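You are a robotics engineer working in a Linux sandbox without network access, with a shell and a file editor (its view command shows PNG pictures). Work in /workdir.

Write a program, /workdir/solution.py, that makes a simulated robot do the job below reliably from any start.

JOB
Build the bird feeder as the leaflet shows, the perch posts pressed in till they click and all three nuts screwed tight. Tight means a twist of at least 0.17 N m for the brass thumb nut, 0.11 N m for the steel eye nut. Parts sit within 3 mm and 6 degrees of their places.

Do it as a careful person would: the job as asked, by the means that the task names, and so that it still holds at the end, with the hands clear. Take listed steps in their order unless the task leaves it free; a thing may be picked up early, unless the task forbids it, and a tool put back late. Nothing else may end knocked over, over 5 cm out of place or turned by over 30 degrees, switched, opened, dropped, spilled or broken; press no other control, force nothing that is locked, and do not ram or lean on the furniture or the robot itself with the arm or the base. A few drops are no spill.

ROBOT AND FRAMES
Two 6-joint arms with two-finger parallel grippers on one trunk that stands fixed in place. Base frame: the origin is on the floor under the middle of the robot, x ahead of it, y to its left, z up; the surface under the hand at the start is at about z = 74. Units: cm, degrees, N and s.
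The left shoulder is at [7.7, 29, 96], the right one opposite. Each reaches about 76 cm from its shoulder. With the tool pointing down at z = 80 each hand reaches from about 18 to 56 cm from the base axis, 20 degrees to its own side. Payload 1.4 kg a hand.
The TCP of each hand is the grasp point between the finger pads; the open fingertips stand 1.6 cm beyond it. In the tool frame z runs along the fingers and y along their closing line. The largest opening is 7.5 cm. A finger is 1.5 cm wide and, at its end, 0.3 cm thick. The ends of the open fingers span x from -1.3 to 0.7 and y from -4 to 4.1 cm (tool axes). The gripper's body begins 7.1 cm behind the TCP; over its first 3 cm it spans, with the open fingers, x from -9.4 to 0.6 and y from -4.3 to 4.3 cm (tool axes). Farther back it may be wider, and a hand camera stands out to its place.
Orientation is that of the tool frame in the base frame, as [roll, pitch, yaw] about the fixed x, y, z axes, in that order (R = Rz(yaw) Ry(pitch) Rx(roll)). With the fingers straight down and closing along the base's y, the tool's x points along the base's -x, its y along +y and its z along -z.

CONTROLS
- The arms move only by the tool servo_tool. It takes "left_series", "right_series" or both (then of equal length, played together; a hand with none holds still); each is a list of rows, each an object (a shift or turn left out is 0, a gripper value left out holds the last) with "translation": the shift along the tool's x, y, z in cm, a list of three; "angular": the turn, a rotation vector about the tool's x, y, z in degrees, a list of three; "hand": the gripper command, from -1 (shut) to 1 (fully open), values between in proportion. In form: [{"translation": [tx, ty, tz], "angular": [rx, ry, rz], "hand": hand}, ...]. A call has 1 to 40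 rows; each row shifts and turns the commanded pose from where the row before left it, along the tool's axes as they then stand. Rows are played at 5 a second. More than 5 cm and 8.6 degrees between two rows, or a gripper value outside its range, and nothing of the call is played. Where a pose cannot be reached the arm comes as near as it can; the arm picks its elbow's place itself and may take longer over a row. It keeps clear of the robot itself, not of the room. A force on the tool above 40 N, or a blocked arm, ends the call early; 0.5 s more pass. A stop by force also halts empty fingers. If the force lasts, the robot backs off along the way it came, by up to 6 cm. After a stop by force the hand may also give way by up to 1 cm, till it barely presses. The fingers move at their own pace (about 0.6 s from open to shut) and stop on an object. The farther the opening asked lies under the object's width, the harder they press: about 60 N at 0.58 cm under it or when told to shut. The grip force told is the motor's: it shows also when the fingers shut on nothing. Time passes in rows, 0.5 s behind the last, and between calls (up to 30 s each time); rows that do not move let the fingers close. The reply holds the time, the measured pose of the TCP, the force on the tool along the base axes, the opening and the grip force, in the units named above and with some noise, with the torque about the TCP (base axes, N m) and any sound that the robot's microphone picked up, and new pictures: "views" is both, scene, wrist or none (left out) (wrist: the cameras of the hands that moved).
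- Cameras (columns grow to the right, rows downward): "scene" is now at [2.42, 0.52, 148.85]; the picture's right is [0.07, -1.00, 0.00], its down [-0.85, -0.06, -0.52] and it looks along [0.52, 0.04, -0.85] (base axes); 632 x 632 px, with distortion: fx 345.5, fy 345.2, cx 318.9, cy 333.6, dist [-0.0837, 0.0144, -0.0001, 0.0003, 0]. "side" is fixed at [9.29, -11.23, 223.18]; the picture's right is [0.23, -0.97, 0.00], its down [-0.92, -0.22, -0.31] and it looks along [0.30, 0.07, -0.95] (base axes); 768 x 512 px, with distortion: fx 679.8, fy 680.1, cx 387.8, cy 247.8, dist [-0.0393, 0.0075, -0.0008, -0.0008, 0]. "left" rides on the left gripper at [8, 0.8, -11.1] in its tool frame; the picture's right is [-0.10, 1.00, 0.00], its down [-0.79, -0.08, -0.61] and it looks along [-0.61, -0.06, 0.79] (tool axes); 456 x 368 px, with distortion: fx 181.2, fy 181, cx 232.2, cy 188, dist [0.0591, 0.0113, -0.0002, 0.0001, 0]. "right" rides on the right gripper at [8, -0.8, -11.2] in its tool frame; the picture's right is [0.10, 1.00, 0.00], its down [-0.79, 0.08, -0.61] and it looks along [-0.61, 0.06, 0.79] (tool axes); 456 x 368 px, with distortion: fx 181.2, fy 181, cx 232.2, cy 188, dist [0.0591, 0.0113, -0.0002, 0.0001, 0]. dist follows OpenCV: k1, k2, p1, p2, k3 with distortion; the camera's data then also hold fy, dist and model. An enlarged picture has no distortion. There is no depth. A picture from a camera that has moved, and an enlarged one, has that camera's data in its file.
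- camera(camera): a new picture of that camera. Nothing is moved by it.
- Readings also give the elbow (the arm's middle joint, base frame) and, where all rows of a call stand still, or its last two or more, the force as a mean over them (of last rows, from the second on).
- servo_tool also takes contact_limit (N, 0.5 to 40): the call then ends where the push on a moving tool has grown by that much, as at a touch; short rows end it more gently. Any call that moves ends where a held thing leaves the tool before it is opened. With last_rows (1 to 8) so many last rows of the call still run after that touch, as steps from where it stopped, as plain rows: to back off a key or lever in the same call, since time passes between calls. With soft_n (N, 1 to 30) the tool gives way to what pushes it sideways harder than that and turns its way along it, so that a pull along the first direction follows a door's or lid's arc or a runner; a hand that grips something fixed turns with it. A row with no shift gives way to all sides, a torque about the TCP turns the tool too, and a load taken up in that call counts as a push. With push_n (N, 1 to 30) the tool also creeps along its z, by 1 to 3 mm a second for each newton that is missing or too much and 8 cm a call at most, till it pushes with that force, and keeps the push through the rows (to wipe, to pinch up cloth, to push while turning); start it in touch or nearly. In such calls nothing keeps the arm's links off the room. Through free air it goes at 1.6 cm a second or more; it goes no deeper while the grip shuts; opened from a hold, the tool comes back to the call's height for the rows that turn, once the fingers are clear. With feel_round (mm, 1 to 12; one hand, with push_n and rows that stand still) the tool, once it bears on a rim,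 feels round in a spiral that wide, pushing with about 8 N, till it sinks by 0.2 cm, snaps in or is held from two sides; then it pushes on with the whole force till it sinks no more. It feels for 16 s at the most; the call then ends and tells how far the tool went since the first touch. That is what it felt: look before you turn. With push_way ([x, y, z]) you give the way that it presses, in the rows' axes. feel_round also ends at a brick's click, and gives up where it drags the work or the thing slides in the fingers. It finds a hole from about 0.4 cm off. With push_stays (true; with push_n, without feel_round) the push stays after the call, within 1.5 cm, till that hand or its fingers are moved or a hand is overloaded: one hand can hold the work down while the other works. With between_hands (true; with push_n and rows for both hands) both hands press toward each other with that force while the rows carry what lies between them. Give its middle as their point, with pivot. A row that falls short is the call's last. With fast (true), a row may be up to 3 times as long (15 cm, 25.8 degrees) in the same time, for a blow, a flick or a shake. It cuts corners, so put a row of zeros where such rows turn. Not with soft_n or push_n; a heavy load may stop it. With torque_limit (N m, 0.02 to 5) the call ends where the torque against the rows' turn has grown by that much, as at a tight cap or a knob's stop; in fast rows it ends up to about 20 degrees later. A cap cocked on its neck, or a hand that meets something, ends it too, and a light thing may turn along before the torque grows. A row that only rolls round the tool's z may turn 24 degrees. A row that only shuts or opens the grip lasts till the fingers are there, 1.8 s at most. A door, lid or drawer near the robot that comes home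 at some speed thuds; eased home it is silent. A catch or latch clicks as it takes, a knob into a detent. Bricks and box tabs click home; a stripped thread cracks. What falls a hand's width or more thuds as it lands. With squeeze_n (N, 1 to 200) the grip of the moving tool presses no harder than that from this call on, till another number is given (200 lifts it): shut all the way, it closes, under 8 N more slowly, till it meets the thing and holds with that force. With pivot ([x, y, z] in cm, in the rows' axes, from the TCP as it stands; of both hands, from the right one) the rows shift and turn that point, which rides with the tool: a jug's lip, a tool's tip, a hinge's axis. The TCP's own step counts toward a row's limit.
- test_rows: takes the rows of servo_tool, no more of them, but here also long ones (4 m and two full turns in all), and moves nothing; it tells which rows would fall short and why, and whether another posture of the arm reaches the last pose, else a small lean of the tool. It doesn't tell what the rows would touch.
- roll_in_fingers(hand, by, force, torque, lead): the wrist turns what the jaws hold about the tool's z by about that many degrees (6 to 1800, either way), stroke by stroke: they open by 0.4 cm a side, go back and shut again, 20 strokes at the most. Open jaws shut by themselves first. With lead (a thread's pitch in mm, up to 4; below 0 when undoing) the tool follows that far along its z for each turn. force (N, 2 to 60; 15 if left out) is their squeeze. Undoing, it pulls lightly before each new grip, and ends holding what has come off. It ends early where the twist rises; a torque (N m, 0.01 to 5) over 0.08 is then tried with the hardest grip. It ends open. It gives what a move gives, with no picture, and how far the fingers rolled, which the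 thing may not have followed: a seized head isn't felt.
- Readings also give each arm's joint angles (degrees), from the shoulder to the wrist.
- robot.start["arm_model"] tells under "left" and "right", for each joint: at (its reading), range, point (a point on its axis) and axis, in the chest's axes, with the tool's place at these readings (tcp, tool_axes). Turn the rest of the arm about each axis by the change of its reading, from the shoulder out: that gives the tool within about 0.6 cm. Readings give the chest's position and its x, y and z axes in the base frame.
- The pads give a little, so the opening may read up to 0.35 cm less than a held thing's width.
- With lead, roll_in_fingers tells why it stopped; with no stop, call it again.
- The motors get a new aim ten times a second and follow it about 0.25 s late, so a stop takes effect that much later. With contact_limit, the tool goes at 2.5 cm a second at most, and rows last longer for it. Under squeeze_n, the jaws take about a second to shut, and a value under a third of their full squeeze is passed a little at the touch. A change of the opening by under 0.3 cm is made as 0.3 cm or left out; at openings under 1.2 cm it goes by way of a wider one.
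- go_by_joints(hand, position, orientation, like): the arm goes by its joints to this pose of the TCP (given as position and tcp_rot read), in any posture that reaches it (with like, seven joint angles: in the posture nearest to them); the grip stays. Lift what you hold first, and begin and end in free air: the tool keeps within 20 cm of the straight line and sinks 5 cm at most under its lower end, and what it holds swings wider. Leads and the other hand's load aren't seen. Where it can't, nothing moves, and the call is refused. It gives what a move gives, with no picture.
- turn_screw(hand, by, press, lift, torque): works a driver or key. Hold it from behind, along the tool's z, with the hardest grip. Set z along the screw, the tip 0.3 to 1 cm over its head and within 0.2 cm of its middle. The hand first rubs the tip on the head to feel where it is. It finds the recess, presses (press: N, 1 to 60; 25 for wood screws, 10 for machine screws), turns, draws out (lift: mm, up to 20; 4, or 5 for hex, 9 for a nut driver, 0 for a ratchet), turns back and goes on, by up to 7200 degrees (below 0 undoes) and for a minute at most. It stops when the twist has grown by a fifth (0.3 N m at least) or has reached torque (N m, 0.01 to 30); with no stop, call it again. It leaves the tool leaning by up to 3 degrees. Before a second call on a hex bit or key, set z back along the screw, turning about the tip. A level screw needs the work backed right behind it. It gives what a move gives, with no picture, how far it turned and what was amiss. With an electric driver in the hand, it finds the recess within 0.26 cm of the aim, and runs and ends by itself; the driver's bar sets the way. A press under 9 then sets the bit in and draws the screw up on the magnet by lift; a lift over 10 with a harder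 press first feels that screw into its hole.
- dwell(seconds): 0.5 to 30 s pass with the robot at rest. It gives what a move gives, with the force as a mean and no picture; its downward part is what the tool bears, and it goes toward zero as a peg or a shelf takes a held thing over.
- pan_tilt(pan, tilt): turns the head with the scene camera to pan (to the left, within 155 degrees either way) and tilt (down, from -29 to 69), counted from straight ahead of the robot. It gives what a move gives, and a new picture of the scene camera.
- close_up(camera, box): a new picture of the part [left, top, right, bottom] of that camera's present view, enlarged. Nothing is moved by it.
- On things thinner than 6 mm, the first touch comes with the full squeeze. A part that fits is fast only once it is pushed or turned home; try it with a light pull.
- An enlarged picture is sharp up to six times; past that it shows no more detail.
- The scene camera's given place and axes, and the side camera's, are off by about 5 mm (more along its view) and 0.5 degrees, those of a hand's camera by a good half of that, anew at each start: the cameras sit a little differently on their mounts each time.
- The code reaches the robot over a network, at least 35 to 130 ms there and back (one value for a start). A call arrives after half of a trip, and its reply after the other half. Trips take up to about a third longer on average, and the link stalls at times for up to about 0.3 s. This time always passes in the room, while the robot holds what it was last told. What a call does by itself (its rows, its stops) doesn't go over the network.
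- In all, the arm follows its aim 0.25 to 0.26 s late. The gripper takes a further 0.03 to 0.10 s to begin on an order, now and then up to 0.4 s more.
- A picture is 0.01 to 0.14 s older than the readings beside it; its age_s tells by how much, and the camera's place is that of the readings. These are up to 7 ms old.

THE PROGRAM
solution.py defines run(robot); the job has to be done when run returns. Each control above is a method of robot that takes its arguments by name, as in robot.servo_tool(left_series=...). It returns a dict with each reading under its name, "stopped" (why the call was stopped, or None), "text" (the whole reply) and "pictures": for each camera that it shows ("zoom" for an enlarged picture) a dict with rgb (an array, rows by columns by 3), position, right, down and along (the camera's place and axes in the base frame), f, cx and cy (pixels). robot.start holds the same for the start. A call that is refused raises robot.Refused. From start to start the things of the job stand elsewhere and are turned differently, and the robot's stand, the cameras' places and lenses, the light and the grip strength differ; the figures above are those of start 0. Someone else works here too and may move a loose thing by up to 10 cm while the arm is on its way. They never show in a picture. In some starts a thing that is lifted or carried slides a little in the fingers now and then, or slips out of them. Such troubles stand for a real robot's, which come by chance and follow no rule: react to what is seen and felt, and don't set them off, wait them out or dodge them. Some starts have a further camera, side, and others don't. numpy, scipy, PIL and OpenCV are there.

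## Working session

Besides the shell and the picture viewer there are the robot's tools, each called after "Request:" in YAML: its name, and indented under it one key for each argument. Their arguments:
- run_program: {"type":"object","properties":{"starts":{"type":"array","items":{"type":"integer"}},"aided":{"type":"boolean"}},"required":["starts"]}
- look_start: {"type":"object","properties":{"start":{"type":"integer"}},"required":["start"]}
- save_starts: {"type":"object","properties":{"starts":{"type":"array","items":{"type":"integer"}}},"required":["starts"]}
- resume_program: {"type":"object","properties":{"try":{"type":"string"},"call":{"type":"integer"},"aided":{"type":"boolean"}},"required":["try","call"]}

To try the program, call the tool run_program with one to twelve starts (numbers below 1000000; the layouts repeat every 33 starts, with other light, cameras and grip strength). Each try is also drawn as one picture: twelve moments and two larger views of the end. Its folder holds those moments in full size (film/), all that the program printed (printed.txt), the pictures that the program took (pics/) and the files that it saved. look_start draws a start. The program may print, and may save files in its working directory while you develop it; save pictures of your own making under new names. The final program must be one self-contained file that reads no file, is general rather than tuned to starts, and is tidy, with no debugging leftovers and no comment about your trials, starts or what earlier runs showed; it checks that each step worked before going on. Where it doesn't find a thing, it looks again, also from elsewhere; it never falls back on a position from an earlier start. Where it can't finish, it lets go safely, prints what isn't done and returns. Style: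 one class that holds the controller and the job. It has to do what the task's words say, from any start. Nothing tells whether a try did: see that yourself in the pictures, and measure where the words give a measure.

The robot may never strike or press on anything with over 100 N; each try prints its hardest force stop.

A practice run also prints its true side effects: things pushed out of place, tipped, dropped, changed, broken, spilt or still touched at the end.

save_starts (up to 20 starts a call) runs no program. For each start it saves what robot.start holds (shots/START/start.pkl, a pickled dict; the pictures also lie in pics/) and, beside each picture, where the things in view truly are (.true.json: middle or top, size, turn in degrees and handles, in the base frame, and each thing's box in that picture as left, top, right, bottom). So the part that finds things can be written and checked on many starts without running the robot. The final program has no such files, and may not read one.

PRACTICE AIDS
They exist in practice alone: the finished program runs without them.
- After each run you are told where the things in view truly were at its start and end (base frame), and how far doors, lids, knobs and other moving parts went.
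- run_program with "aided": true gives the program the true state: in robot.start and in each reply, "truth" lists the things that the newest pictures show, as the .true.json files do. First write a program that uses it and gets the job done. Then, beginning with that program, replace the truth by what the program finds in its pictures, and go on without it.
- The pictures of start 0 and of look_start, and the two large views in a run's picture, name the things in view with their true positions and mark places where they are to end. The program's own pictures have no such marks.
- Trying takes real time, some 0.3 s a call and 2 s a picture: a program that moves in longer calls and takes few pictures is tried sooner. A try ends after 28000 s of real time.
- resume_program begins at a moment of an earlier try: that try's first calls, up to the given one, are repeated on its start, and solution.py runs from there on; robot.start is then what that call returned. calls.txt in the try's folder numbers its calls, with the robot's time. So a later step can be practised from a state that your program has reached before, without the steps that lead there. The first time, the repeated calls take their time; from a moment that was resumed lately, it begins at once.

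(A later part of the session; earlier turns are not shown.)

```bash
cd /workdir && ls && wc -l src/*.py && cat tools/final.py | head -80
```

```text
dev
pics
runs
shots
solution.py
src
src_old_ctx4
start0
tmp
tools
   193 src/00_head.py
   275 src/10_shapes.py
   166 src/15_gripper.py
   171 src/20_fit.py
   103 src/25_find.py
   116 src/27_grips.py
   334 src/30_class.py
   268 src/35_search.py
   105 src/37_watch.py
   108 src/40_plan.py
   294 src/45_choose.py
   318 src/50_move.py
   325 src/55_fit_in.py
   264 src/60_room.py
   149 src/70_job.py
  3189 total
#!/usr/bin/env python3
"""final.py OUT : the one-file program without the dev hook"""
import glob,re,sys,ast
src=''.join(open(f).read() for f in sorted(glob.glob('/workdir/src/*.py')))
src=src.replace('''    def note(self, *words):
        """A hook for progress reports."""

''','')
src=re.sub(r"^( *)self\.note\('setback', trouble\)\n", r"\1print('Setback:', trouble)\n", src, flags=re.M)
src=re.sub(r'^ *self\.note\(.*\)\n','',src,flags=re.M)
assert 'note(' not in src
tree=ast.parse(src); open(sys.argv[1],'w').write(src)
# leftovers: names that are set and never read
for f in ast.walk(tree):
    if isinstance(f,ast.FunctionDef):
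        stored={n.id for n in ast.walk(f) if isinstance(n,ast.Name) and isinstance(n.ctx,ast.Store)}|{a.arg for a in f.args.args}
        read={n.id for n in ast.walk(f) if isinstance(n,ast.Name) and isinstance(n.ctx,ast.Load)}
        if stored-read-{'_','self'}: print('unused in',f.name,stored-read-{'_','self'})
        if len(re.findall(r'\b%s\b'%f.name,src))<2 and f.name not in('run','__init__'): print('unused def',f.name)
for n in tree.body:
    if isinstance(n,ast.Assign):
        for t in ast.walk(n.targets[0]):
            if isinstance(t,ast.Name) and len(re.findall(r'\b%s\b'%t.id,src))<2: print('unused const',t.id)
print(len(src.splitlines()),'lines; longest',max(map(len,src.splitlines())))
```

```bash
cd /workdir && cat src/70_job.py
```

```text
    # ------------------------------------------------------------ the job

    def begin(self):
        """Parks the arms and finds the things from the head, which turns if the floor does not show."""
        self.insist(self.play({h: self.joint_way(h, [PARK]) for h in SIDE}))
        for pan, nod in ((0, 58), (0, 55), (8, 61), (-8, 55)):
            self.lens['scene'] = self.call('pan_tilt', pan=pan, tilt=nod)['pictures']['scene']
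            self.enter('scene', camera_pose(self.lens['scene']), spread((0.5, 0.5, 0.9), 0.5))
            self.things = []
            picture = self.survey()
            self.learn_table(picture)
            self.search(picture, THINGS)
            self.note('survey', picture)
            if 'floor' in self.things:
                return self.learn_extent(picture)
        raise Trouble('the floor is not to be seen')

    def learn_hands(self):
        """Lets each hand look at the table, which tells the errors of its readings."""
        for hand, s in SIDE.items():
            self.travel(hand, shift(30, 22 * s, 96) @ turn(2, -25 * s) @ turn(1, 165), 7.5)
            self.look_around(hand)
            self.learn_fingers(hand)
            self.look_around(hand)
            self.park(hand)

    def install(self, sort):
        """Takes one more part of a kind into the feeder, if need be by way of the table."""
        for name in filter(None, map(self.held, SIDE)):
            if self.destination(self.carrier(name), [self.fitting_goal(name)]) is None and tilt(self.pose(name)) > 45 and sort != 'post':
                self.hand_over(self.carrier(name))
            return self.deliver(name, self.fitting_goal(name))
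        sort = next(s for s in PLACES if s == sort or self.loose_parts(s))    # one that has come out goes in first
        if not self.free_places(sort):
            return None
        if not self.loose_parts(sort):
            self.hunt([n for n in THINGS if kind(n) == sort and n not in self.seat])
        names = sorted(self.loose_parts(sort), key=lambda n: (self.parent[n] != 'floor', self.pose(n)[0, 3] * (-1 if sort == 'pane' else 1)))
        self.bring_floor_in_reach(names[0])
        dead_ends = 0
        for helps in range(9):
            move = next(filter(None, map(self.plan, names[:1] if sort == 'pane' else names)), None)
            self.note('move', move)
            names = [move['name'] if move else names[0]]
            if (not move or (move['cost'] > 4 and helps < 3)) and self.make_way(names[0]) and names[0] in self.things:
                continue
            dead_ends += bool(move) and move['cost'] >= DEAD_END
            if not move or names[0] not in self.things or dead_ends > 3:
                break
            self.carry_out(move)
            if move['goal']['fits']:
                return None
        if self.setbacks and names[0] in self.things and self.parent[names[0]] in (None, *STANDS.values()):    # it may be mistaken
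            self.forget(names[0])
        raise Trouble(f'{names[0]} cannot be brought to its place')

    def fasten(self, name):
        if name in self.seat:
            (self.press_post if kind(name) == 'post' else self.tighten)(name)

    def get_clear(self, hand):
        """After a setback: frees a hand from what it touches."""
        if not self.held(hand):
            self.grip(hand, self.gap[hand])
        if np.abs(self.angles[hand] - PARK).max() > 3:
            with contextlib.suppress(Trouble):
                self.lift_out(hand)

    def recover(self, keep):
        """Puts things in order after a setback.  A part that is held is put down, unless `keep` is its kind."""
        for hand in SIDE:
            self.get_clear(hand)
        self.take_stock()
        for name in filter(None, map(self.held, SIDE)):
            if kind(name) != keep:
                self.set_aside(name)

    def persist(self, task, *arguments, tries=8):
        """Does a task; after each setback it recovers and tries again."""
        for self.setbacks in range(tries):
            try:
                if self.setbacks:
                    again = task == self.install and (self.setbacks % 2 or arguments == ('pane',))
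                    self.recover(arguments[0] if again else None)
                task(*arguments)
                self.note('snap', task.__name__, arguments)
                return
            except (Trouble, ArithmeticError, LookupError, TypeError, ValueError, cv2.error) as trouble:
                self.note('setback', trouble)
                last = trouble
        raise Trouble(last)

    def attempt(self, task, *arguments):
        """Does a task that the feeder can do without; if it fails, only puts things in order."""
        try:
            self.persist(task, *arguments, tries=4)
        except Trouble as trouble:
            print('Left undone:', trouble)
            self.persist(self.recover, None)

    def assemble(self):
        """Goes through the leaflet's steps, leaving out what is done."""
        for sort in PLACES:
            if self.free_places(sort) and sort in ('post', 'end'):
                self.attempt(self.centre_floor if sort == 'post' else self.fetch_from_behind)
            for _ in range(2 * len(PLACES[sort].poses)):
                for name in [n for n in self.seat if kind(n) == sort and sort in FASTENED and n not in self.fast]:
                    self.persist(self.fasten, name)
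                if self.free_places(sort):
                    self.persist(self.install, sort)
            if sort == 'thumb' and 'eye' not in self.fast:    # the second nut may have eased the first
                self.persist(self.fasten, next(n for n in self.seat if kind(n) == sort))

    def undone(self):
        """What is still missing of the job, in words."""
        missing = [f'{len(self.free_places(sort))} x {sort} not fitted' for sort in PLACES if self.free_places(sort)]
        return missing + [f'{n} not fastened' for n in self.seat if kind(n) in FASTENED and n not in self.fast]

    def wind_up(self):
        """Sets down what is held and takes both hands away, as far as that can be done."""
        for hand in SIDE:
            with contextlib.suppress(Trouble):
                self.get_clear(hand)
                if self.held(hand):
                    self.set_aside(self.held(hand))
            with contextlib.suppress(Trouble):
                self.park(hand)

    def build(self):
        try:
            self.begin()
            self.persist(self.learn_hands)
            for _ in range(2):
                if self.undone():
                    self.assemble()
                    self.persist(self.take_stock)
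        except Trouble as trouble:
            print('Stopped:', trouble)
        self.wind_up()
        if self.home:
            with contextlib.suppress(Trouble):
                self.attempt(self.put_back)
            self.wind_up()
        print('Not done: ' + '; '.join(self.undone()) if self.undone() else 'The bird feeder is built.')


def run(robot):
    FeederBuilder(robot).build()
```

```bash
cd /workdir && cat src/55_fit_in.py
```

```text
    # ------------------------------------------------------------ fitting parts in

    def mates(self, name, place):
        """For each foot of a part at its place, the fitted part that it meets there."""
        others = [n for n in self.seat if kind(n) == MATES.get(kind(name))]
        return [min(others, key=lambda n: np.linalg.norm(self.seat[n][:2, 3] - foot[:2]))
                for foot in apply(place, PLACES[kind(name)].feet) if others]

    def followed(self, name, place):
        """A place on the floor, shifted and turned as the parts that it meets sit within their play."""
        mouths = apply(place, PLACES[kind(name)].feet + PLACES[kind(name)].rises[0] * UP)
        off = np.array([apply(self.value[n] @ inv(self.seat[n]), p) - p for n, p in zip(self.mates(name, place), mouths)])
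        if not len(off):
            return place
        arm = mouths - mouths.mean(0)
        yaw = np.cross(arm, off)[:, 2].sum() / ((arm ** 2).sum() + 1)
        return shift(*np.clip(off.mean(0), -0.25, 0.25)) @ place @ turn(2, yaw / DEG)

    def over(self, name, place, height=0.0):
        """The tool pose that holds a part some way above a place on the floor."""
        return self.pose('floor') @ shift(0, 0, height) @ self.followed(name, place) @ inv(self.value[name])

    def offsets(self, name, place):
        """How far the feet of a part are from where they belong: sideways, and each one's height."""
        feet = PLACES[kind(name)].feet
        off = apply(inv(self.pose('floor')) @ self.pose(name), feet) - apply(self.followed(name, place), feet)
        self.note('offsets', off.ravel())
        return np.linalg.norm(off[:, :2], axis=1).max(), off[:, 2]

    def sight(self, camera, name, place):
        """Takes close looks at a part over its place, and at what it meets there."""
        T, feet = self.pose(name), PLACES[kind(name)].feet
        others = ['floor'] + sorted(set(self.mates(name, place))) + ['bar'] * (kind(name) == 'thumb')
        seen = [self.inspect(camera, name, others, 2.5)]
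        for foot in apply(T, feet) if camera in SIDE and np.ptp(feet[:, 0]) > 13 else []:
            ray = apply(inv(self.pose(self.eye(camera))), foot)
            if np.abs(ray[:2]).max() < 0.9 * ray[2]:
                picture = self.zoom(camera, [foot], 3.0)
                seen.append([self.refit(picture, n) for n in others + [name]][-1])
        return any(seen) or seen[0]

    def watch(self, hand, name, place):
        """Follows the floor and a part at its place; a long part is also looked at from the head."""
        self.follow('floor')
        long = np.ptp(PLACES[kind(name)].feet[:, 0]) > 13
        seen = [self.sight(camera, name, place) for camera in ['scene'] * int(long) + [hand]]
        return any(seen) or seen[-1]

    def bring_over(self, hand, place, clear):
        """Carries a part to `clear` above the height at which it first meets its place."""
        name = self.held(hand)
        rise = PLACES[kind(name)].rises[0]
        self.park(OTHER[hand])
        self.follow('floor')
        self.hover(hand, self.over(name, place), rise + np.array([4, 2.5, 1.5]))
        self.follow('floor')
        self.look_around(hand)
        self.inspect(hand, name, sorted(set(self.mates(name, place))), 4)
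        self.insist(self.glide(hand, self.over(name, place, rise + clear + 0.2), 1.5))
        self.sight('scene', name, place)
        self.sight(hand, name, place)

    def probe(self, hand, place, rise, stir, twist=0.0):
        """Lowers a part a little past the height `rise` above its place, stirring it as widely as given (cm,
        degrees).  True if it felt no rim."""
        name, depth = self.held(hand), min(rise - 0.13, 0.8)

        def sunk():
            return rise - self.offsets(name, place)[1].mean()

        level, axis = shift(0, 0, sunk()) @ self.command[hand], self.value[name]
        shares = np.linspace(0, 1, 20 if stir or twist else 4)
        phases = self.rng.uniform(0, 7) + np.arange(len(shares)) * 60 * DEG
        way = [shift(stir * r * np.cos(a), stir * r * np.sin(a), z) @ level @ axis @ turn(2, twist * r * np.sin(a)) @ inv(axis)
               for r, a, z in zip(0.25 + 0.75 * shares, phases, -0.5 * shares)]
        self.insist(self.play({hand: [shift(0, 0, 0.1) @ level] + way + [shift(0, 0, -0.6) @ level]}))
        for _ in range(3):
            if self.reply[hand + '_force'][2] > 3.5 or sunk() > depth - 0.08:
                break
            self.insist(self.slide(hand, (sunk() - depth - 0.05) * UP, 0.15))
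        self.note('probed', round(sunk(), 2), self.reply[hand + '_force'], self.reply[hand + '_ft_torque'])
        return sunk() - 0.025 * max(self.reply[hand + '_force'][2], 0) > depth - 0.18

    def lead_in(self, hand, place, rise, clear, on_rod):
        """Lowers a part into the mouth of a hole or groove, or onto a rod, `rise` above its place.  While
        it bears on the rim, it is lifted and tried again, each time a little farther aside; a part that
        already rides on a rod is turned about it instead."""
        name = self.held(hand)
        reach, phase = max(np.abs(PLACES[kind(name)].feet).max(), 4), self.rng.uniform(0, 360)
        inward = -0.06 * np.sign(place[1, 3]) * (kind(name) == 'pane')    # the groove's inner lip slopes into it
        for attempt in range(9):
            x, y, _ = turn(2, phase + 137 * attempt)[:3, 0] * 0.095 * np.sqrt(max(attempt - 1, 0))
            yaw = self.rng.normal(0, 0.028 * attempt * (attempt > 1))
            if on_rod:
                T = self.pose(name)
                yaw = heading((inv(T) @ self.pose('floor') @ place)[:2, 0]) + 10 * yaw
                self.insist(self.glide(hand, shift(0, 0, rise + clear - self.offsets(name, place)[1].mean()) @ T @ turn(2, yaw) @ inv(self.value[name])))
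                felt_in = self.probe(hand, place, rise, 0, 3 * (attempt > 0))
            else:
                aim = shift(x, y + inward, 0) @ place @ turn(2, 0.5 * yaw / reach / DEG)
                if self.clearances(hand, self.over(name, aim, rise)[None], self.width[hand], self.obstacles([name]))[1][0] < 0.1:
                    raise Trouble(f'{name} has turned in the fingers')
                self.home_in(hand, lambda: self.over(name, aim, rise + clear), 0.13, 3)
                felt_in = self.probe(hand, place, rise, 0.3 * (attempt % 3 < 2))
            if felt_in:
                self.watch(hand, name, place)
                aside, heights = self.offsets(name, place)
                if heights.max() < rise - 0.25 and np.ptp(heights) < 0.7 and aside < 0.7:
                    return
            self.insist(self.slide(hand, (rise + clear + 0.1 - self.offsets(name, place)[1].min()) * UP, 0.45))
            self.watch(hand, name, place)
        raise Trouble(f'{name} does not go in')

    def lower(self, hand, place, height):
        """Takes a part that has been led in down to some height above its place; where it sticks, it is
        eased off and set square."""
        name, sticks = self.held(hand), 0
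        for most in [1.5] + [4] * 12:
            left = self.offsets(name, place)[1].mean() - height
            if left < 0.25:
                return
            stopped = self.slide(hand, -min(left, most) * self.pose('floor')[:3, 2], 0.5, contact_limit=7)
            self.note('lowered', stopped, self.reply[hand + '_force'])
            if self.offsets(name, place)[1].mean() - height < 0.25 + 0.2 * bool(stopped) and left < 1.5:
                return
            if stopped:
                self.insist(self.slide(hand, 0.4 * UP, 0.4))
                self.watch(hand, name, place)
                self.insist(self.nudge(hand, self.over(name, place, self.offsets(name, place)[1].mean()), 0.3))
            else:
                self.follow('floor')
                self.inspect('scene' if kind(name) == 'pane' else hand, name, ['floor'], 2.5)
            aside, heights = self.offsets(name, place)
            sticks += bool(stopped)
            if sticks > 4 or np.ptp(heights) > 1 or aside > 0.7:
                break
        raise Trouble(f'{name} jams')

    def fit_in(self, hand, target):
        """Puts the part that a hand holds into the feeder, at a pose in the room, and checks its seat."""
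        name, clicks = self.held(hand), self.clicks
        place, rises = inv(self.pose('floor')) @ target, PLACES[kind(name)].rises
        seat = self.nearest_alike(name, min(self.free_places(name), key=lambda T: apart(T, place)[0]), place)
        if kind(name) in NUTS:
            return self.start_nut(hand, seat)
        clear = 0.65 if kind(name) == 'pane' else 0.3
        self.bring_over(hand, place, clear)
        for rise, below in zip(rises, rises[1:] + [-0.3]):
            self.lead_in(hand, place, rise, clear, rise < rises[0])
            self.lower(hand, place, below + 0.4)
        self.let_go(hand, 'floor')
        self.lift(hand)
        self.check_seat(hand, name, seat)
        self.seated(name, seat, spread((0.06, 0.06, 0.04), 0.3))
        if kind(name) == 'post' and self.clicks > clicks:
            self.fast.add(name)

    def check_seat(self, hand, name, seat):
        """Makes sure that a part that was let go has sunk into its place."""
        def there():
            aside, heights = self.offsets(name, seat)
            play = dict(pan=0.65, pane=0.85).get(kind(name), 0.45)    # the height of a thin rim is hard to see
            return max(aside, heights.max()) < play and np.ptp(heights) < 0.5 and tilt(inv(seat) @ self.value[name]) < 9

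        seen = [self.watch(hand, name, seat)]
        self.note('left at', seen, there())
        if seen[0] and there():
            return
        self.park(hand)
        self.loosen(name, spread((0.1, 0.1, 0.2), 1.5 if self.guide(name) is None else 0.6))
        seen.append(self.sight('scene', name, seat))
        self.note('left at', seen, there())
        if there() and (True in seen or False not in seen):
            return
        picture, left = self.zoom('scene', apply(self.pose(name), self.shape(name)['corners']), 2.5), self.value[name]
        as_left = self.fit(picture, name)['score']
        self.enter(name, self.followed(name, seat), spread(0.05, 0.3), 'floor')
        as_seated = self.fit(picture, name)
        self.note('as seated', as_left, as_seated['score'], as_seated['moved'])
        if as_seated['score'] > max(as_left - 0.04, 0.58) and as_seated['moved'] < 0.25:
            return
        self.enter(name, left, spread(0.15, 1.5), 'floor')
        if True not in seen:
            self.forget(name)
        raise Trouble(f'{name} does not sit in its place')

    # ------------------------------------------------------------ posts and nuts

    def press_post(self, name):
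        """Takes a post from above and presses it down till it clicks."""
        G = (shift(0, 0, 3.1) @ turn(2, np.arange(0, 360, 15))[:, None] @ turn(1, 180 + np.arange(-30, 31, 5))).reshape(-1, 4, 4)
        move = self.best_hold(name, (G, np.full(len(G), 1.59), 3 * (1 + G[:, 2, 2])), self.obstacles([name]))
        if not move:
            raise Trouble(f'{name} is out of reach')
        hand, clicks = move['hand'], self.clicks
        self.close_on(move)
        start = self.command[hand]
        for _ in range(16):
            stopped = self.slide(hand, -0.35 * UP, 0.18)
            self.note('press', self.reading[hand][:3, 3], self.reply[hand + '_force'], self.clicks - clicks)
            if self.clicks > clicks or stopped or self.reply[hand + '_force'][2] > 34:
                break
        self.play({hand: straight(self.command[hand], start, 0.7)})
        self.grip(hand, 3.0)
        self.lift(hand)
        if self.clicks > clicks:
            self.fast.add(name)
        elif self.setbacks < 2:
            raise Trouble(f'{name} does not click')

    def stroke(self, hand, name, place, G):
        """The widest stroke that a hand can make about a nut's place at the grasp G: gives the place turned
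        to the middle of the stroke, and half its span."""
        tools = self.pose('floor') @ shift(0, 0, 0.3) @ place @ turn(2, np.arange(0, 360, 5)) @ G
        fingers, body = self.clearances(hand, tools, WRENCH[kind(name)][0], self.obstacles([name]))
        runs = run_lengths((joint_room(self.angles_for(hand, tools)) > 4) & (fingers > 0.03) & (body > 0.5))
        runs *= joint_room(self.angles_for(hand, shift(0, 0, 3.3) @ tools)) > 2    # it comes and leaves at the start
        half = 2.5 * (runs.max() - 1)
        return place @ turn(2, 5 * runs.argmax() - half), half

    def swing(self, hand, name, place, G, angle, heights, pace, **options):
        """Takes the tool round a nut's place to an angle, and from one height to another, in rows of `pace`
        degrees.  Gives whether a twist stopped it, and how far it turned clockwise."""
        axis = self.pose('floor') @ self.followed(name, place)

        def now():
            return heading((inv(axis) @ self.pose(hand) @ inv(G))[:2, 0])

        start = now()
        count = 2 + int(abs(angle - start) / pace)
        way = [self.commanded(hand, axis @ shift(0, 0, z) @ turn(2, a) @ G)
               for a, z in zip(np.linspace(start, angle, count)[1:], np.linspace(*heights, count)[1:])]
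        stopped = self.play({hand: way}, fast=pace > 5, **options)
        self.note('swung', stopped, round(start), round(now()), self.reply[hand + '_force'], self.reply[hand + '_ft_torque'], self.width[hand])
        if stopped and 'torque' not in stopped and 'left the tool' not in stopped:
            raise Trouble(stopped)
        return 'torque' in str(stopped), start - now()

    def start_nut(self, hand, seat):
        """Sets the nut that a hand holds on its thread and gives it a first stroke."""
        name = self.held(hand)
        rise = PLACES[kind(name)].rises[0]
        place, half = self.stroke(hand, name, seat, inv(self.value[name]))
        if half < 45:
            raise Trouble(f'there is no room to turn {name}')
        self.bring_over(hand, place @ turn(2, half), 0.2)
        for attempt in range(7):
            aim = shift(*self.rng.normal(0, 0.025 * attempt, 2)) @ place @ turn(2, half)
            self.home_in(hand, lambda: self.over(name, aim, rise + 0.2), 0.07)
            self.sight(hand, name, place)
            self.home_in(hand, lambda: self.over(name, aim, rise + 0.15), 0.08, 2)
            self.insist(self.slide(hand, (rise - 0.5 - self.offsets(name, place)[1][0]) * UP, 0.15))
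            for _ in range(3):    # the height is better felt than seen
                if self.reply[hand + '_force'][2] < 1.5:
                    self.insist(self.slide(hand, -0.16 * UP, 0.08))
            self.watch(hand, name, place)
            G, low = inv(self.value[name]), min(self.offsets(name, place)[1][0] - 0.1, rise - 0.4)
            self.swing(hand, name, place, G, -half, (low, low - 0.05), 8, torque_limit=0.15)
            self.watch(hand, name, place)
            aside, (height,) = self.offsets(name, place)
            if (attempt > 2 and half < 90 and aside < 0.25 and height < rise - 0.2) or self.holds_fast(hand):
                self.leave_in(hand, seat)
                self.swing(hand, name, place, G, half, (rise - 0.3, rise + 0.2), 22)
                return self.lift(hand)
            self.swing(hand, name, place, G, half, (rise + 0.3, rise + 0.3), 8)
        raise Trouble(f'{name} does not find its thread')

    def tighten(self, name):
        """Turns a nut down its thread with quick strokes till it bears, and then slowly till it is tight."""
        opening, pinch, twist = WRENCH[kind(name)]
        leans = {lean: shift(0, 0, pinch) @ turn(1, 180 + lean) @ shift(0.1, 0, -1) for lean in (0, 10, -10, 20, -20)}
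        hand, lean, place, half = max(((h, lean, *self.stroke(h, name, self.seat[name], G)) for h in SIDE for lean, G in leans.items()),
                                      key=lambda option: option[3] - 0.8 * abs(option[1]))
        self.note('stroke', hand, lean, half)
        if half < 55:
            raise Trouble(f'there is no room to turn {name}')
        G, firm = leans[lean], 3 * (name in self.fast or self.setbacks > 0)    # so many slow, firm strokes come next

        def height():
            return self.offsets(name, place)[1][0]

        def start():
            """The fingers take the eye square: by the faces of its ring where that leaves a stroke, else by its rim."""
            faces = half - (half - heading((inv(place) @ self.value[name])[:2, 0])) % 180
            return half if name != 'eye' else faces if faces > min((25 if firm else 80) - half, half - 90) else faces + 90

        def tool():
            return self.pose('floor') @ self.followed(name, place) @ shift(0, 0, height()) @ turn(2, half) @ G

        self.park(OTHER[hand])
        self.hover(hand, tool(), (5, 4, 3), opening)
        self.look_around(hand)
        self.watch(hand, name, place)
        self.insist(self.glide(hand, tool(), 1.0))
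        for _ in range(int(2700 / half)):
            for _ in range(2):
                angle = start()
                self.swing(hand, name, place, G, angle, (height(), height()), 22)
                if self.watch(hand, name, place) is False and not self.inspect('scene', name):
                    raise Trouble(f'{name} is not on its thread')
                if abs(start() - angle) < 10:
                    break
            z, turned, stops, bears = height() - 0.12 * (height() > 0.55), 0, 0, True
            self.grip(hand, 0, 50 if firm else 15)
            width = self.width[hand]
            if firm:
                while bears and stops < 3:
                    bears, more = self.swing(hand, name, place, G, max(angle - 60, -half), (z, z), 3, torque_limit=twist)
                    turned, stops = turned + more, stops + bears * (1 + (more < 2.5))
            else:
                bears, turned = self.swing(hand, name, place, G, -half, (z, z - PITCH * half / 180), 22, torque_limit=0.15)
            slipped = abs(self.width[hand] - width) > 0.5    # off the rim of the ring and onto its faces
            if slipped:
                self.grip(hand, 0)
                turned -= 90
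            firm = 3 if bears or slipped else max(firm - 1, 0)
            self.value[name] = self.value[name] @ shift(0, 0, -PITCH * turned / 360) @ turn(2, -turned)
            self.loosen(name, spread((0.02, 0.02, 0.05), (0.3, 0.3, 12 if slipped else 4)))
            self.grip(hand, opening)
            if stops >= 3 and not slipped:
                self.fast.add(name)
                self.swing(hand, name, place, G, half, (height(), height()), 22)
                return self.lift(hand)
        raise Trouble(f'{name} does not get tight')
```

```bash
cd /workdir && cat src/60_room.py
```

```text
    # ------------------------------------------------------------ making room

    def loose_parts(self, sort=None):
        return [n for n in self.things if kind(n) in PLACES and n not in self.seat and sort in (None, kind(n))]

    def lanes(self, name, ways):
        """For some ways to drag the floor or the rack: what lies in each lane, and what it costs to clear it."""
        outline = self.footprint(name, self.pose(name))[:, 0]
        blockers, costs = [[] for _ in ways], np.zeros(len(ways))
        for other in [n for n in self.things if self.parent[n] is None and n != name]:
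            footprint = self.footprint(other, self.pose(other))[:, 0]
            needed = min(1.2, gaps_between(outline, footprint)[0] - 0.15)
            for k in np.flatnonzero(gaps_between(outline, footprint, ways[:, :2]) < needed):
                blockers[k].append(other)
                costs[k] += dict(holder=3.5, roof=4, end=4, rail=3.5, bar=3, floor=np.inf, rack=np.inf, leaflet=np.inf).get(kind(other), 2)
        for k, way in enumerate(ways):
            if min(cv2.pointPolygonTest(self.table, (float(x), float(y)), True) for x, y in outline + way[:2]) < -3.5:
                costs[k] = np.inf
        return blockers, costs

    def handle(self, name, way):
        """The best hold to drag the floor or the rack by: on itself, or on a part that stands in it."""
        best, middle = None, self.pose(name)[:3, 3]
        for part in [n for n in self.group(name) if n == name or (kind(n) in ('pan', 'rail', 'end', 'pane') and (n in self.seat or name == 'rack'))]:
            bottom = middle[2] + (HOLLOW[name] if part == name else self.shape(name)['size'][2])
            G, widths, costs = grasps(part, [ground_under(self.pose(part), bottom)])
            for other in [n for n in self.seat if kind(n) != 'rod'] if part == 'floor' else ():    # its recess may be filled
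                costs[np.linalg.norm(G[:, :2, 3] - self.seat[other][:2, 3], axis=1) < 5.5] = np.inf
            lever = np.abs(np.cross((self.pose(part) @ G)[:, :3, 3] - middle, unit(way))[:, 2])
            move = self.best_hold(part, (G, widths, costs + 0.2 * lever), self.obstacles([name] * (part == name)), True, way)
            if move and (not best or move['cost'] < best['cost']):
                best = move
        return best

    def clear_lane(self, name, way, blockers, hold=None):
        """Sets some things aside, off a thing's way and off that of the hand which is to hold it."""
        outlines = [self.footprint(name, self.pose(name))]
        if hold:
            hand = apply(self.pose(hold['name']) @ hold['reach'], box((-6, 2), (-4, 4), (2, -7)))
            outlines.append(hand[:, None, :2].astype(np.float32))
        for other in blockers:
            self.set_aside(other, [cv2.convexHull(np.vstack([outline, outline + np.float32(way[:2])])) for outline in outlines])

    def drag(self, name, way, blockers=()):
        """Slides the floor or the rack over the table, once the things in its lane are out of the way."""
        goal = self.pose(name)[:3, 3] + way
        self.clear_lane(name, way, blockers, blockers and self.handle(name, way))
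        move = self.handle(name, way)
        self.note('drag', name, way, move and (move['name'], move['hand'], move['cost']))
        if not move:
            raise Trouble(f'there is no hold on the {name}')
        hand = move['hand']
        self.close_on(move)
        for _ in range(12):
            left, before = (goal - self.pose(name)[:3, 3]) * [1, 1, 0], self.pose(hand)[:3, 3]
            if np.linalg.norm(left) < 0.8:
                break
            stopped = self.slide(hand, left * min(1, 4 / np.linalg.norm(left)), 0.8)
            self.value[name] = shift(*(self.pose(hand)[:3, 3] - before) * [1, 1, 0]) @ self.value[name]
            self.loosen(name, 0.3 * self.slack(name))
            self.follow(name)
            self.note('dragged', self.pose(name)[:3, 3], heading(self.pose(name)[:2, 0]), self.reply[hand + '_force'])
            self.insist(stopped)
            if np.linalg.norm((goal - self.pose(name)[:3, 3])[:2]) > np.linalg.norm(left) - 0.3:
                break
        self.glide(hand, self.pose(hand))
        self.grip(hand, max(move['opening'], 1.25))
        self.lift(hand)
        self.follow(name)
        if move['name'] in self.seat and (self.inspect('scene', move['name']) is False or self.unseated(move['name'])):
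            raise Trouble(f"{move['name']} has come out of its place")

    def set_aside(self, name, lanes=()):
        """Moves a loose thing to a free spot on the table, off some lanes."""
        hand, goals = self.parent[name] if self.parent[name] in SIDE else None, []
        if name == 'holder':
            self.home.setdefault(name, self.pose(name))
        for rest in rests(name)[1::-1] if kind(name) == 'post' else self.ways_to_rest(name):
            goals.append(self.table_goal(name, rest, lanes=lanes))
            target = hand and self.destination(hand, goals[-1:])
            if target is not None:
                return self.put_down(hand, target)
            move = not hand and self.move_to(name, goals[-1])
            if move:
                return self.carry_out(move)
        target = hand and self.destination(hand, self.makeshifts(name, goals, (0, 0.7, 1.5, 2.2)))
        if target is None:
            raise Trouble(f'there is no place to put {name}')
        return self.put_down(hand, target)

    def ease(self, stand, ways, trouble, rate):
        """Drags the floor or the rack along the way that lessens trouble() most, if one is worth its
        length (at some rate) and the clearing of its lane.  True if it did."""
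        self.follow(stand)
        T, (blockers, costs) = self.value[stand], self.lanes(stand, ways)
        costs += 1.5 + rate * np.linalg.norm(ways, axis=1) + self.setbacks * self.rng.random(len(ways))
        least, best = trouble(), None
        for k in np.argsort(costs):
            if costs[k] < least - 5 * rate:
                self.value[stand] = shift(*ways[k] - unit(ways[k])) @ T    # a drag may fall a little short
                cost = costs[k] + trouble()
                self.value[stand] = T
                if cost < least - 2 * rate and self.handle(stand, ways[k]):
                    least, best = cost, k
        if best is not None:
            self.home.update({stand: T} if stand == 'rack' and stand not in self.home else {})
            self.drag(stand, ways[best], blockers[best])
        return best is not None

    def centre_floor(self):
        """Slides the floor to where both hands reach all of it."""
        def awkward():
            T = self.pose('floor')
            return 0.9 * max(T[0, 3] + 5 * abs(T[0, 0]) - 41, 0) + 0.25 * max(abs(T[1, 3]) - 4, 0)

        self.ease('floor', box(range(0, -30, -1), range(-13, 14, 2), (0,)), awkward, 0.03)

    def bring_floor_in_reach(self, name):
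        """Slides the floor if the hands can hardly put a part into it where it stands."""
        def trouble():
            return 2 * min(NO_WAY, *self.placing_costs(name).values())

        if trouble() > 11:
            self.ease('floor', box((0, 3, -3, -6, -9, -13, -17, -21), (0, 4, -4, 8, -8), (0,))[1:], trouble, 0.2)

    def hold_cost(self, name, way=(0, 0, 0), skip=()):
        """The cost of the best hold on a part, were it shifted some way."""
        T = self.value[name]
        self.value[name] = shift(*way) @ T
        hold = self.can_take(name, skip)
        self.value[name] = T
        return hold['cost'] if hold else NO_WAY

    def fingertips_on(self, hand, name, spot):
        """The tool poses within a hand's reach in which its shut fingertips hover over a spot, just clear of a part and the table."""
        facing = shift(*spot) @ turn(2, heading(spot - [6, 30 * SIDE[hand], 0]) + np.arange(0, 360, 15))
        tools = facing[:, None, None] @ turn(1, np.r_[180:140:-8, 140:112:-2.5])[:, None] @ turn(2, np.arange(0, 360, 15)) @ shift(0.1, 0, -1.5)
        tools = shift(0, 0, self.shape(name)['size'].min() + 1) @ tools[joint_room(self.angles_for(hand, tools)) > 3]
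        for _ in range(7 * bool(len(tools))):
            tools[:, 2, 3] -= gripper_gaps(hand, tools, 0, self.solids_at(name, self.pose(name)))[0] - 0.15
        return tools

    def best_rake(self, name):
        """The best way to slide a part toward the middle of the table with the shut fingertips behind an edge
        of it, or None.  A post slides along its axis or rolls across it."""
        T, shape, best = self.pose(name), self.shape(name), None
        if self.parent[name] or kind(name) in ('pane', 'end'):
            return None
        middle = apply(T, (0, 0, 2.69) if name == 'eye' else shape['middle'])
        headings, lengths = heading((38 - middle[0], -0.4 * middle[1])) + np.array([0, 30, -30, 55, -55, 80, -80]), (6, 3)
        if kind(name) == 'post':
            headings, lengths = heading(T[:2, 2]) + np.arange(0, 360, 90), (6, 3, 10)
        ways = np.vstack([length * turn(2, headings)[:, :3, 0] for length in lengths])
        blockers, costs = self.lanes(name, ways)
        costs += [0.05 * k + self.hold_cost(name, ways[k], blockers[k]) if cost < np.inf else 0 for k, cost in enumerate(costs)]
        for k, behind, hand in itertools.product(np.argsort(costs)[:6], (1.5, 0.9, 0.6, 0.3, 0.1, -0.1, -0.3), SIDE):
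            way, limit = ways[k], best['cost'] if best else 2 * NO_WAY
            spot = middle - behind * shape['size'].min() * unit(way)
            tools = self.fingertips_on(hand, name, spot) if costs[k] < min(limit - 2, NO_WAY) and (behind < 1 or kind(name) == 'post') else []
            if not len(tools):
                continue
            back, gone = UP + 0.6 * unit(way), [name] + blockers[k]
            stages = [self.stances(hand, shift(*off) @ tools[:, None], 0.0, self.obstacles(skip), (0,))
                      for off, skip in ((0 * back, ()), (3 * back, ()), (way / 2, gone), (way, gone))]
            caught = 0.15 - gripper_gaps(hand, shift(*0.7 * unit(way)) @ tools, 0, self.solids_at(name, T))[0]
            extra = 10 * np.clip(0.4 - caught, 0, 0.4) + 12 * (caught < 0.2) - 5 * min(behind, 0) + self.setbacks * self.rng.random(len(tools))
            found = self.cheapest(costs[k] + extra, stages, limit)
            if found:
                best = dict(hand=hand, cost=found[0], reach=inv(T) @ tools[found[1]], way=way, back=back, blockers=blockers[k])
        return best

    def rake(self, name, move):
        """Presses the shut fingertips on a part that cannot be taken where it lies, and slides it over the table."""
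        hand, planned = move['hand'], self.pose(name)

        def tool(height):
            return shift(*height * move['back']) @ self.pose(name) @ move['reach']

        self.note('rake', name, hand, move['cost'], move['way'], 180 - tilt(tool(0)))
        self.clear_lane(name, move['way'], [n for n in move['blockers'] if kind(n) in PLACES and self.can_take(n)])
        self.park(OTHER[hand])
        self.travel(hand, tool(3), 0)
        self.look_around(hand)
        self.make_sure(hand, name, planned)
        self.insist(self.glide(hand, tool(0.6)))
        self.inspect(hand, name)
        self.home_in(hand, lambda: tool(0.6), 0.2, 3)
        self.insist(self.slide(hand, (tool(0) - self.pose(hand))[:3, 3], 0.2))
        for _ in range(5):
            if self.reply[hand + '_force'][2] > 4 or min(gripper_gaps(hand, self.pose(hand)[None], 0, [])) < 0.25:
                break
            self.insist(self.slide(hand, -0.3 * UP, 0.15))
            self.note('pressed', self.pose(hand)[:3, 3] - tool(0)[:3, 3], self.reply[hand + '_force'])
        self.slide(hand, move['way'], 0.4)
        self.note('raked', self.reply[hand + '_force'])
        self.value[name] = shift(*move['way']) @ self.value[name]
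        self.loosen(name, self.slack(name))
        self.lift(hand, 3)
        self.take_stock()

    def make_way(self, name):
        """Helps a part that can hardly be taken: shifts a loose thing beside it, or the rack, or the part
        itself.  True if it did."""
        def trouble(skip=()):
            if kind(name) == 'pane':
                return (self.move_to(name, self.fitting_goal(name), DEAD_END) or dict(cost=NO_WAY))['cost']
            return self.hold_cost(name, skip=skip)

        def trouble_to_rake():
            move = self.best_rake(name)
            return 0.5 * max(move['cost'] - 12, 0) if move else NO_WAY

        def near(other, gap):
            return other in self.things and other != name and gaps_between(outline[:, 0], self.footprint(other, self.pose(other))[:, 0])[0] < gap

        now, outline = trouble(), self.footprint(name, self.pose(name))
        if now < max(6.3 - self.setbacks, 4):
            return False
        for other in self.loose_parts() + ['holder'] if kind(name) != 'pane' else ():
            if near(other, 10) and not self.parent[other] and trouble([other]) + self.hold_cost(other) < now - 2:
                self.set_aside(other, [cv2.convexHull(np.vstack([outline + np.float32(p) for p in circle(6, corners=8)]))])
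                return True
        ways = box((0, -3, -5, -7.5, -10, -13, -16, -19), (0, 3, -3, 6, -6, 10, -10), (0,))[1:]
        if near('rack', 16) and self.ease('rack', ways, trouble, 0.25):
            return True
        move = self.best_rake(name)
        self.note('way', name, round(now, 1), move and (round(move['cost'], 1), move['way']))
        if now == NO_WAY and near('rack', 16) and (not move or move['cost'] > NO_WAY) and self.ease('rack', ways, trouble_to_rake, 0.25):
            return True
        if not move or (now < NO_WAY and move['cost'] > 1.3 * now - 3 + 3 * self.setbacks):
            return False
        self.rake(name, move)
        return True

    def fetch_from_behind(self):
        """Brings forward the parts that the feeder would bar the hands from, once it stands tall."""
        tall = [solid for sort in ('end', 'roof') for T in PLACES[sort].poses for solid in self.solids_at(sort, self.pose('floor') @ T)]
        gone = self.loose_parts('end') + self.loose_parts('pane')
        for name in [n for n in self.loose_parts() if n not in gone]:
            for _ in range(4):
                later = (self.can_take(name, gone, tall) or dict(cost=NO_WAY))['cost']
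                if later < 6 or not self.make_way(name):
                    break
            if later > 3 and later > self.hold_cost(name) + 2:
                self.set_aside(name)

    def put_back(self):
        """Returns the rack and the holder to where they stood."""
        for name in sorted(self.home, reverse=True):
            way = (self.home[name] - self.pose(name))[:3, 3] * [1, 1, 0]
            if np.linalg.norm(way) < 3.7 and apart(self.home[name], self.pose(name))[1] < 15:
                continue
            if name == 'rack':
                ways = np.array([way - short * unit(way) for short in (0, 1.5, 3)])
                k = next((k for k in range(3) if self.handle(name, ways[k])), 0)
                self.drag(name, ways[k], self.lanes(name, ways)[0][k] and ['holder'])
            else:
                spots = [shift(x, y) @ self.home[name] @ turn(2, a) for x in (0, -1, -2) for y in (0, 1.5, -1.5) for a in (0, 12, -12)]
                room = self.room_map([name], blind=False)
                move = self.move_to(name, self.resting_goal(spots, [np.dot(apart(T, self.home[name]), (1, 0.1)) - 3 * min(self.room_at(room, name, T), 1) for T in spots]))
                if not move:
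                    raise Trouble('the holder cannot be put back')
                self.carry_out(move)
```

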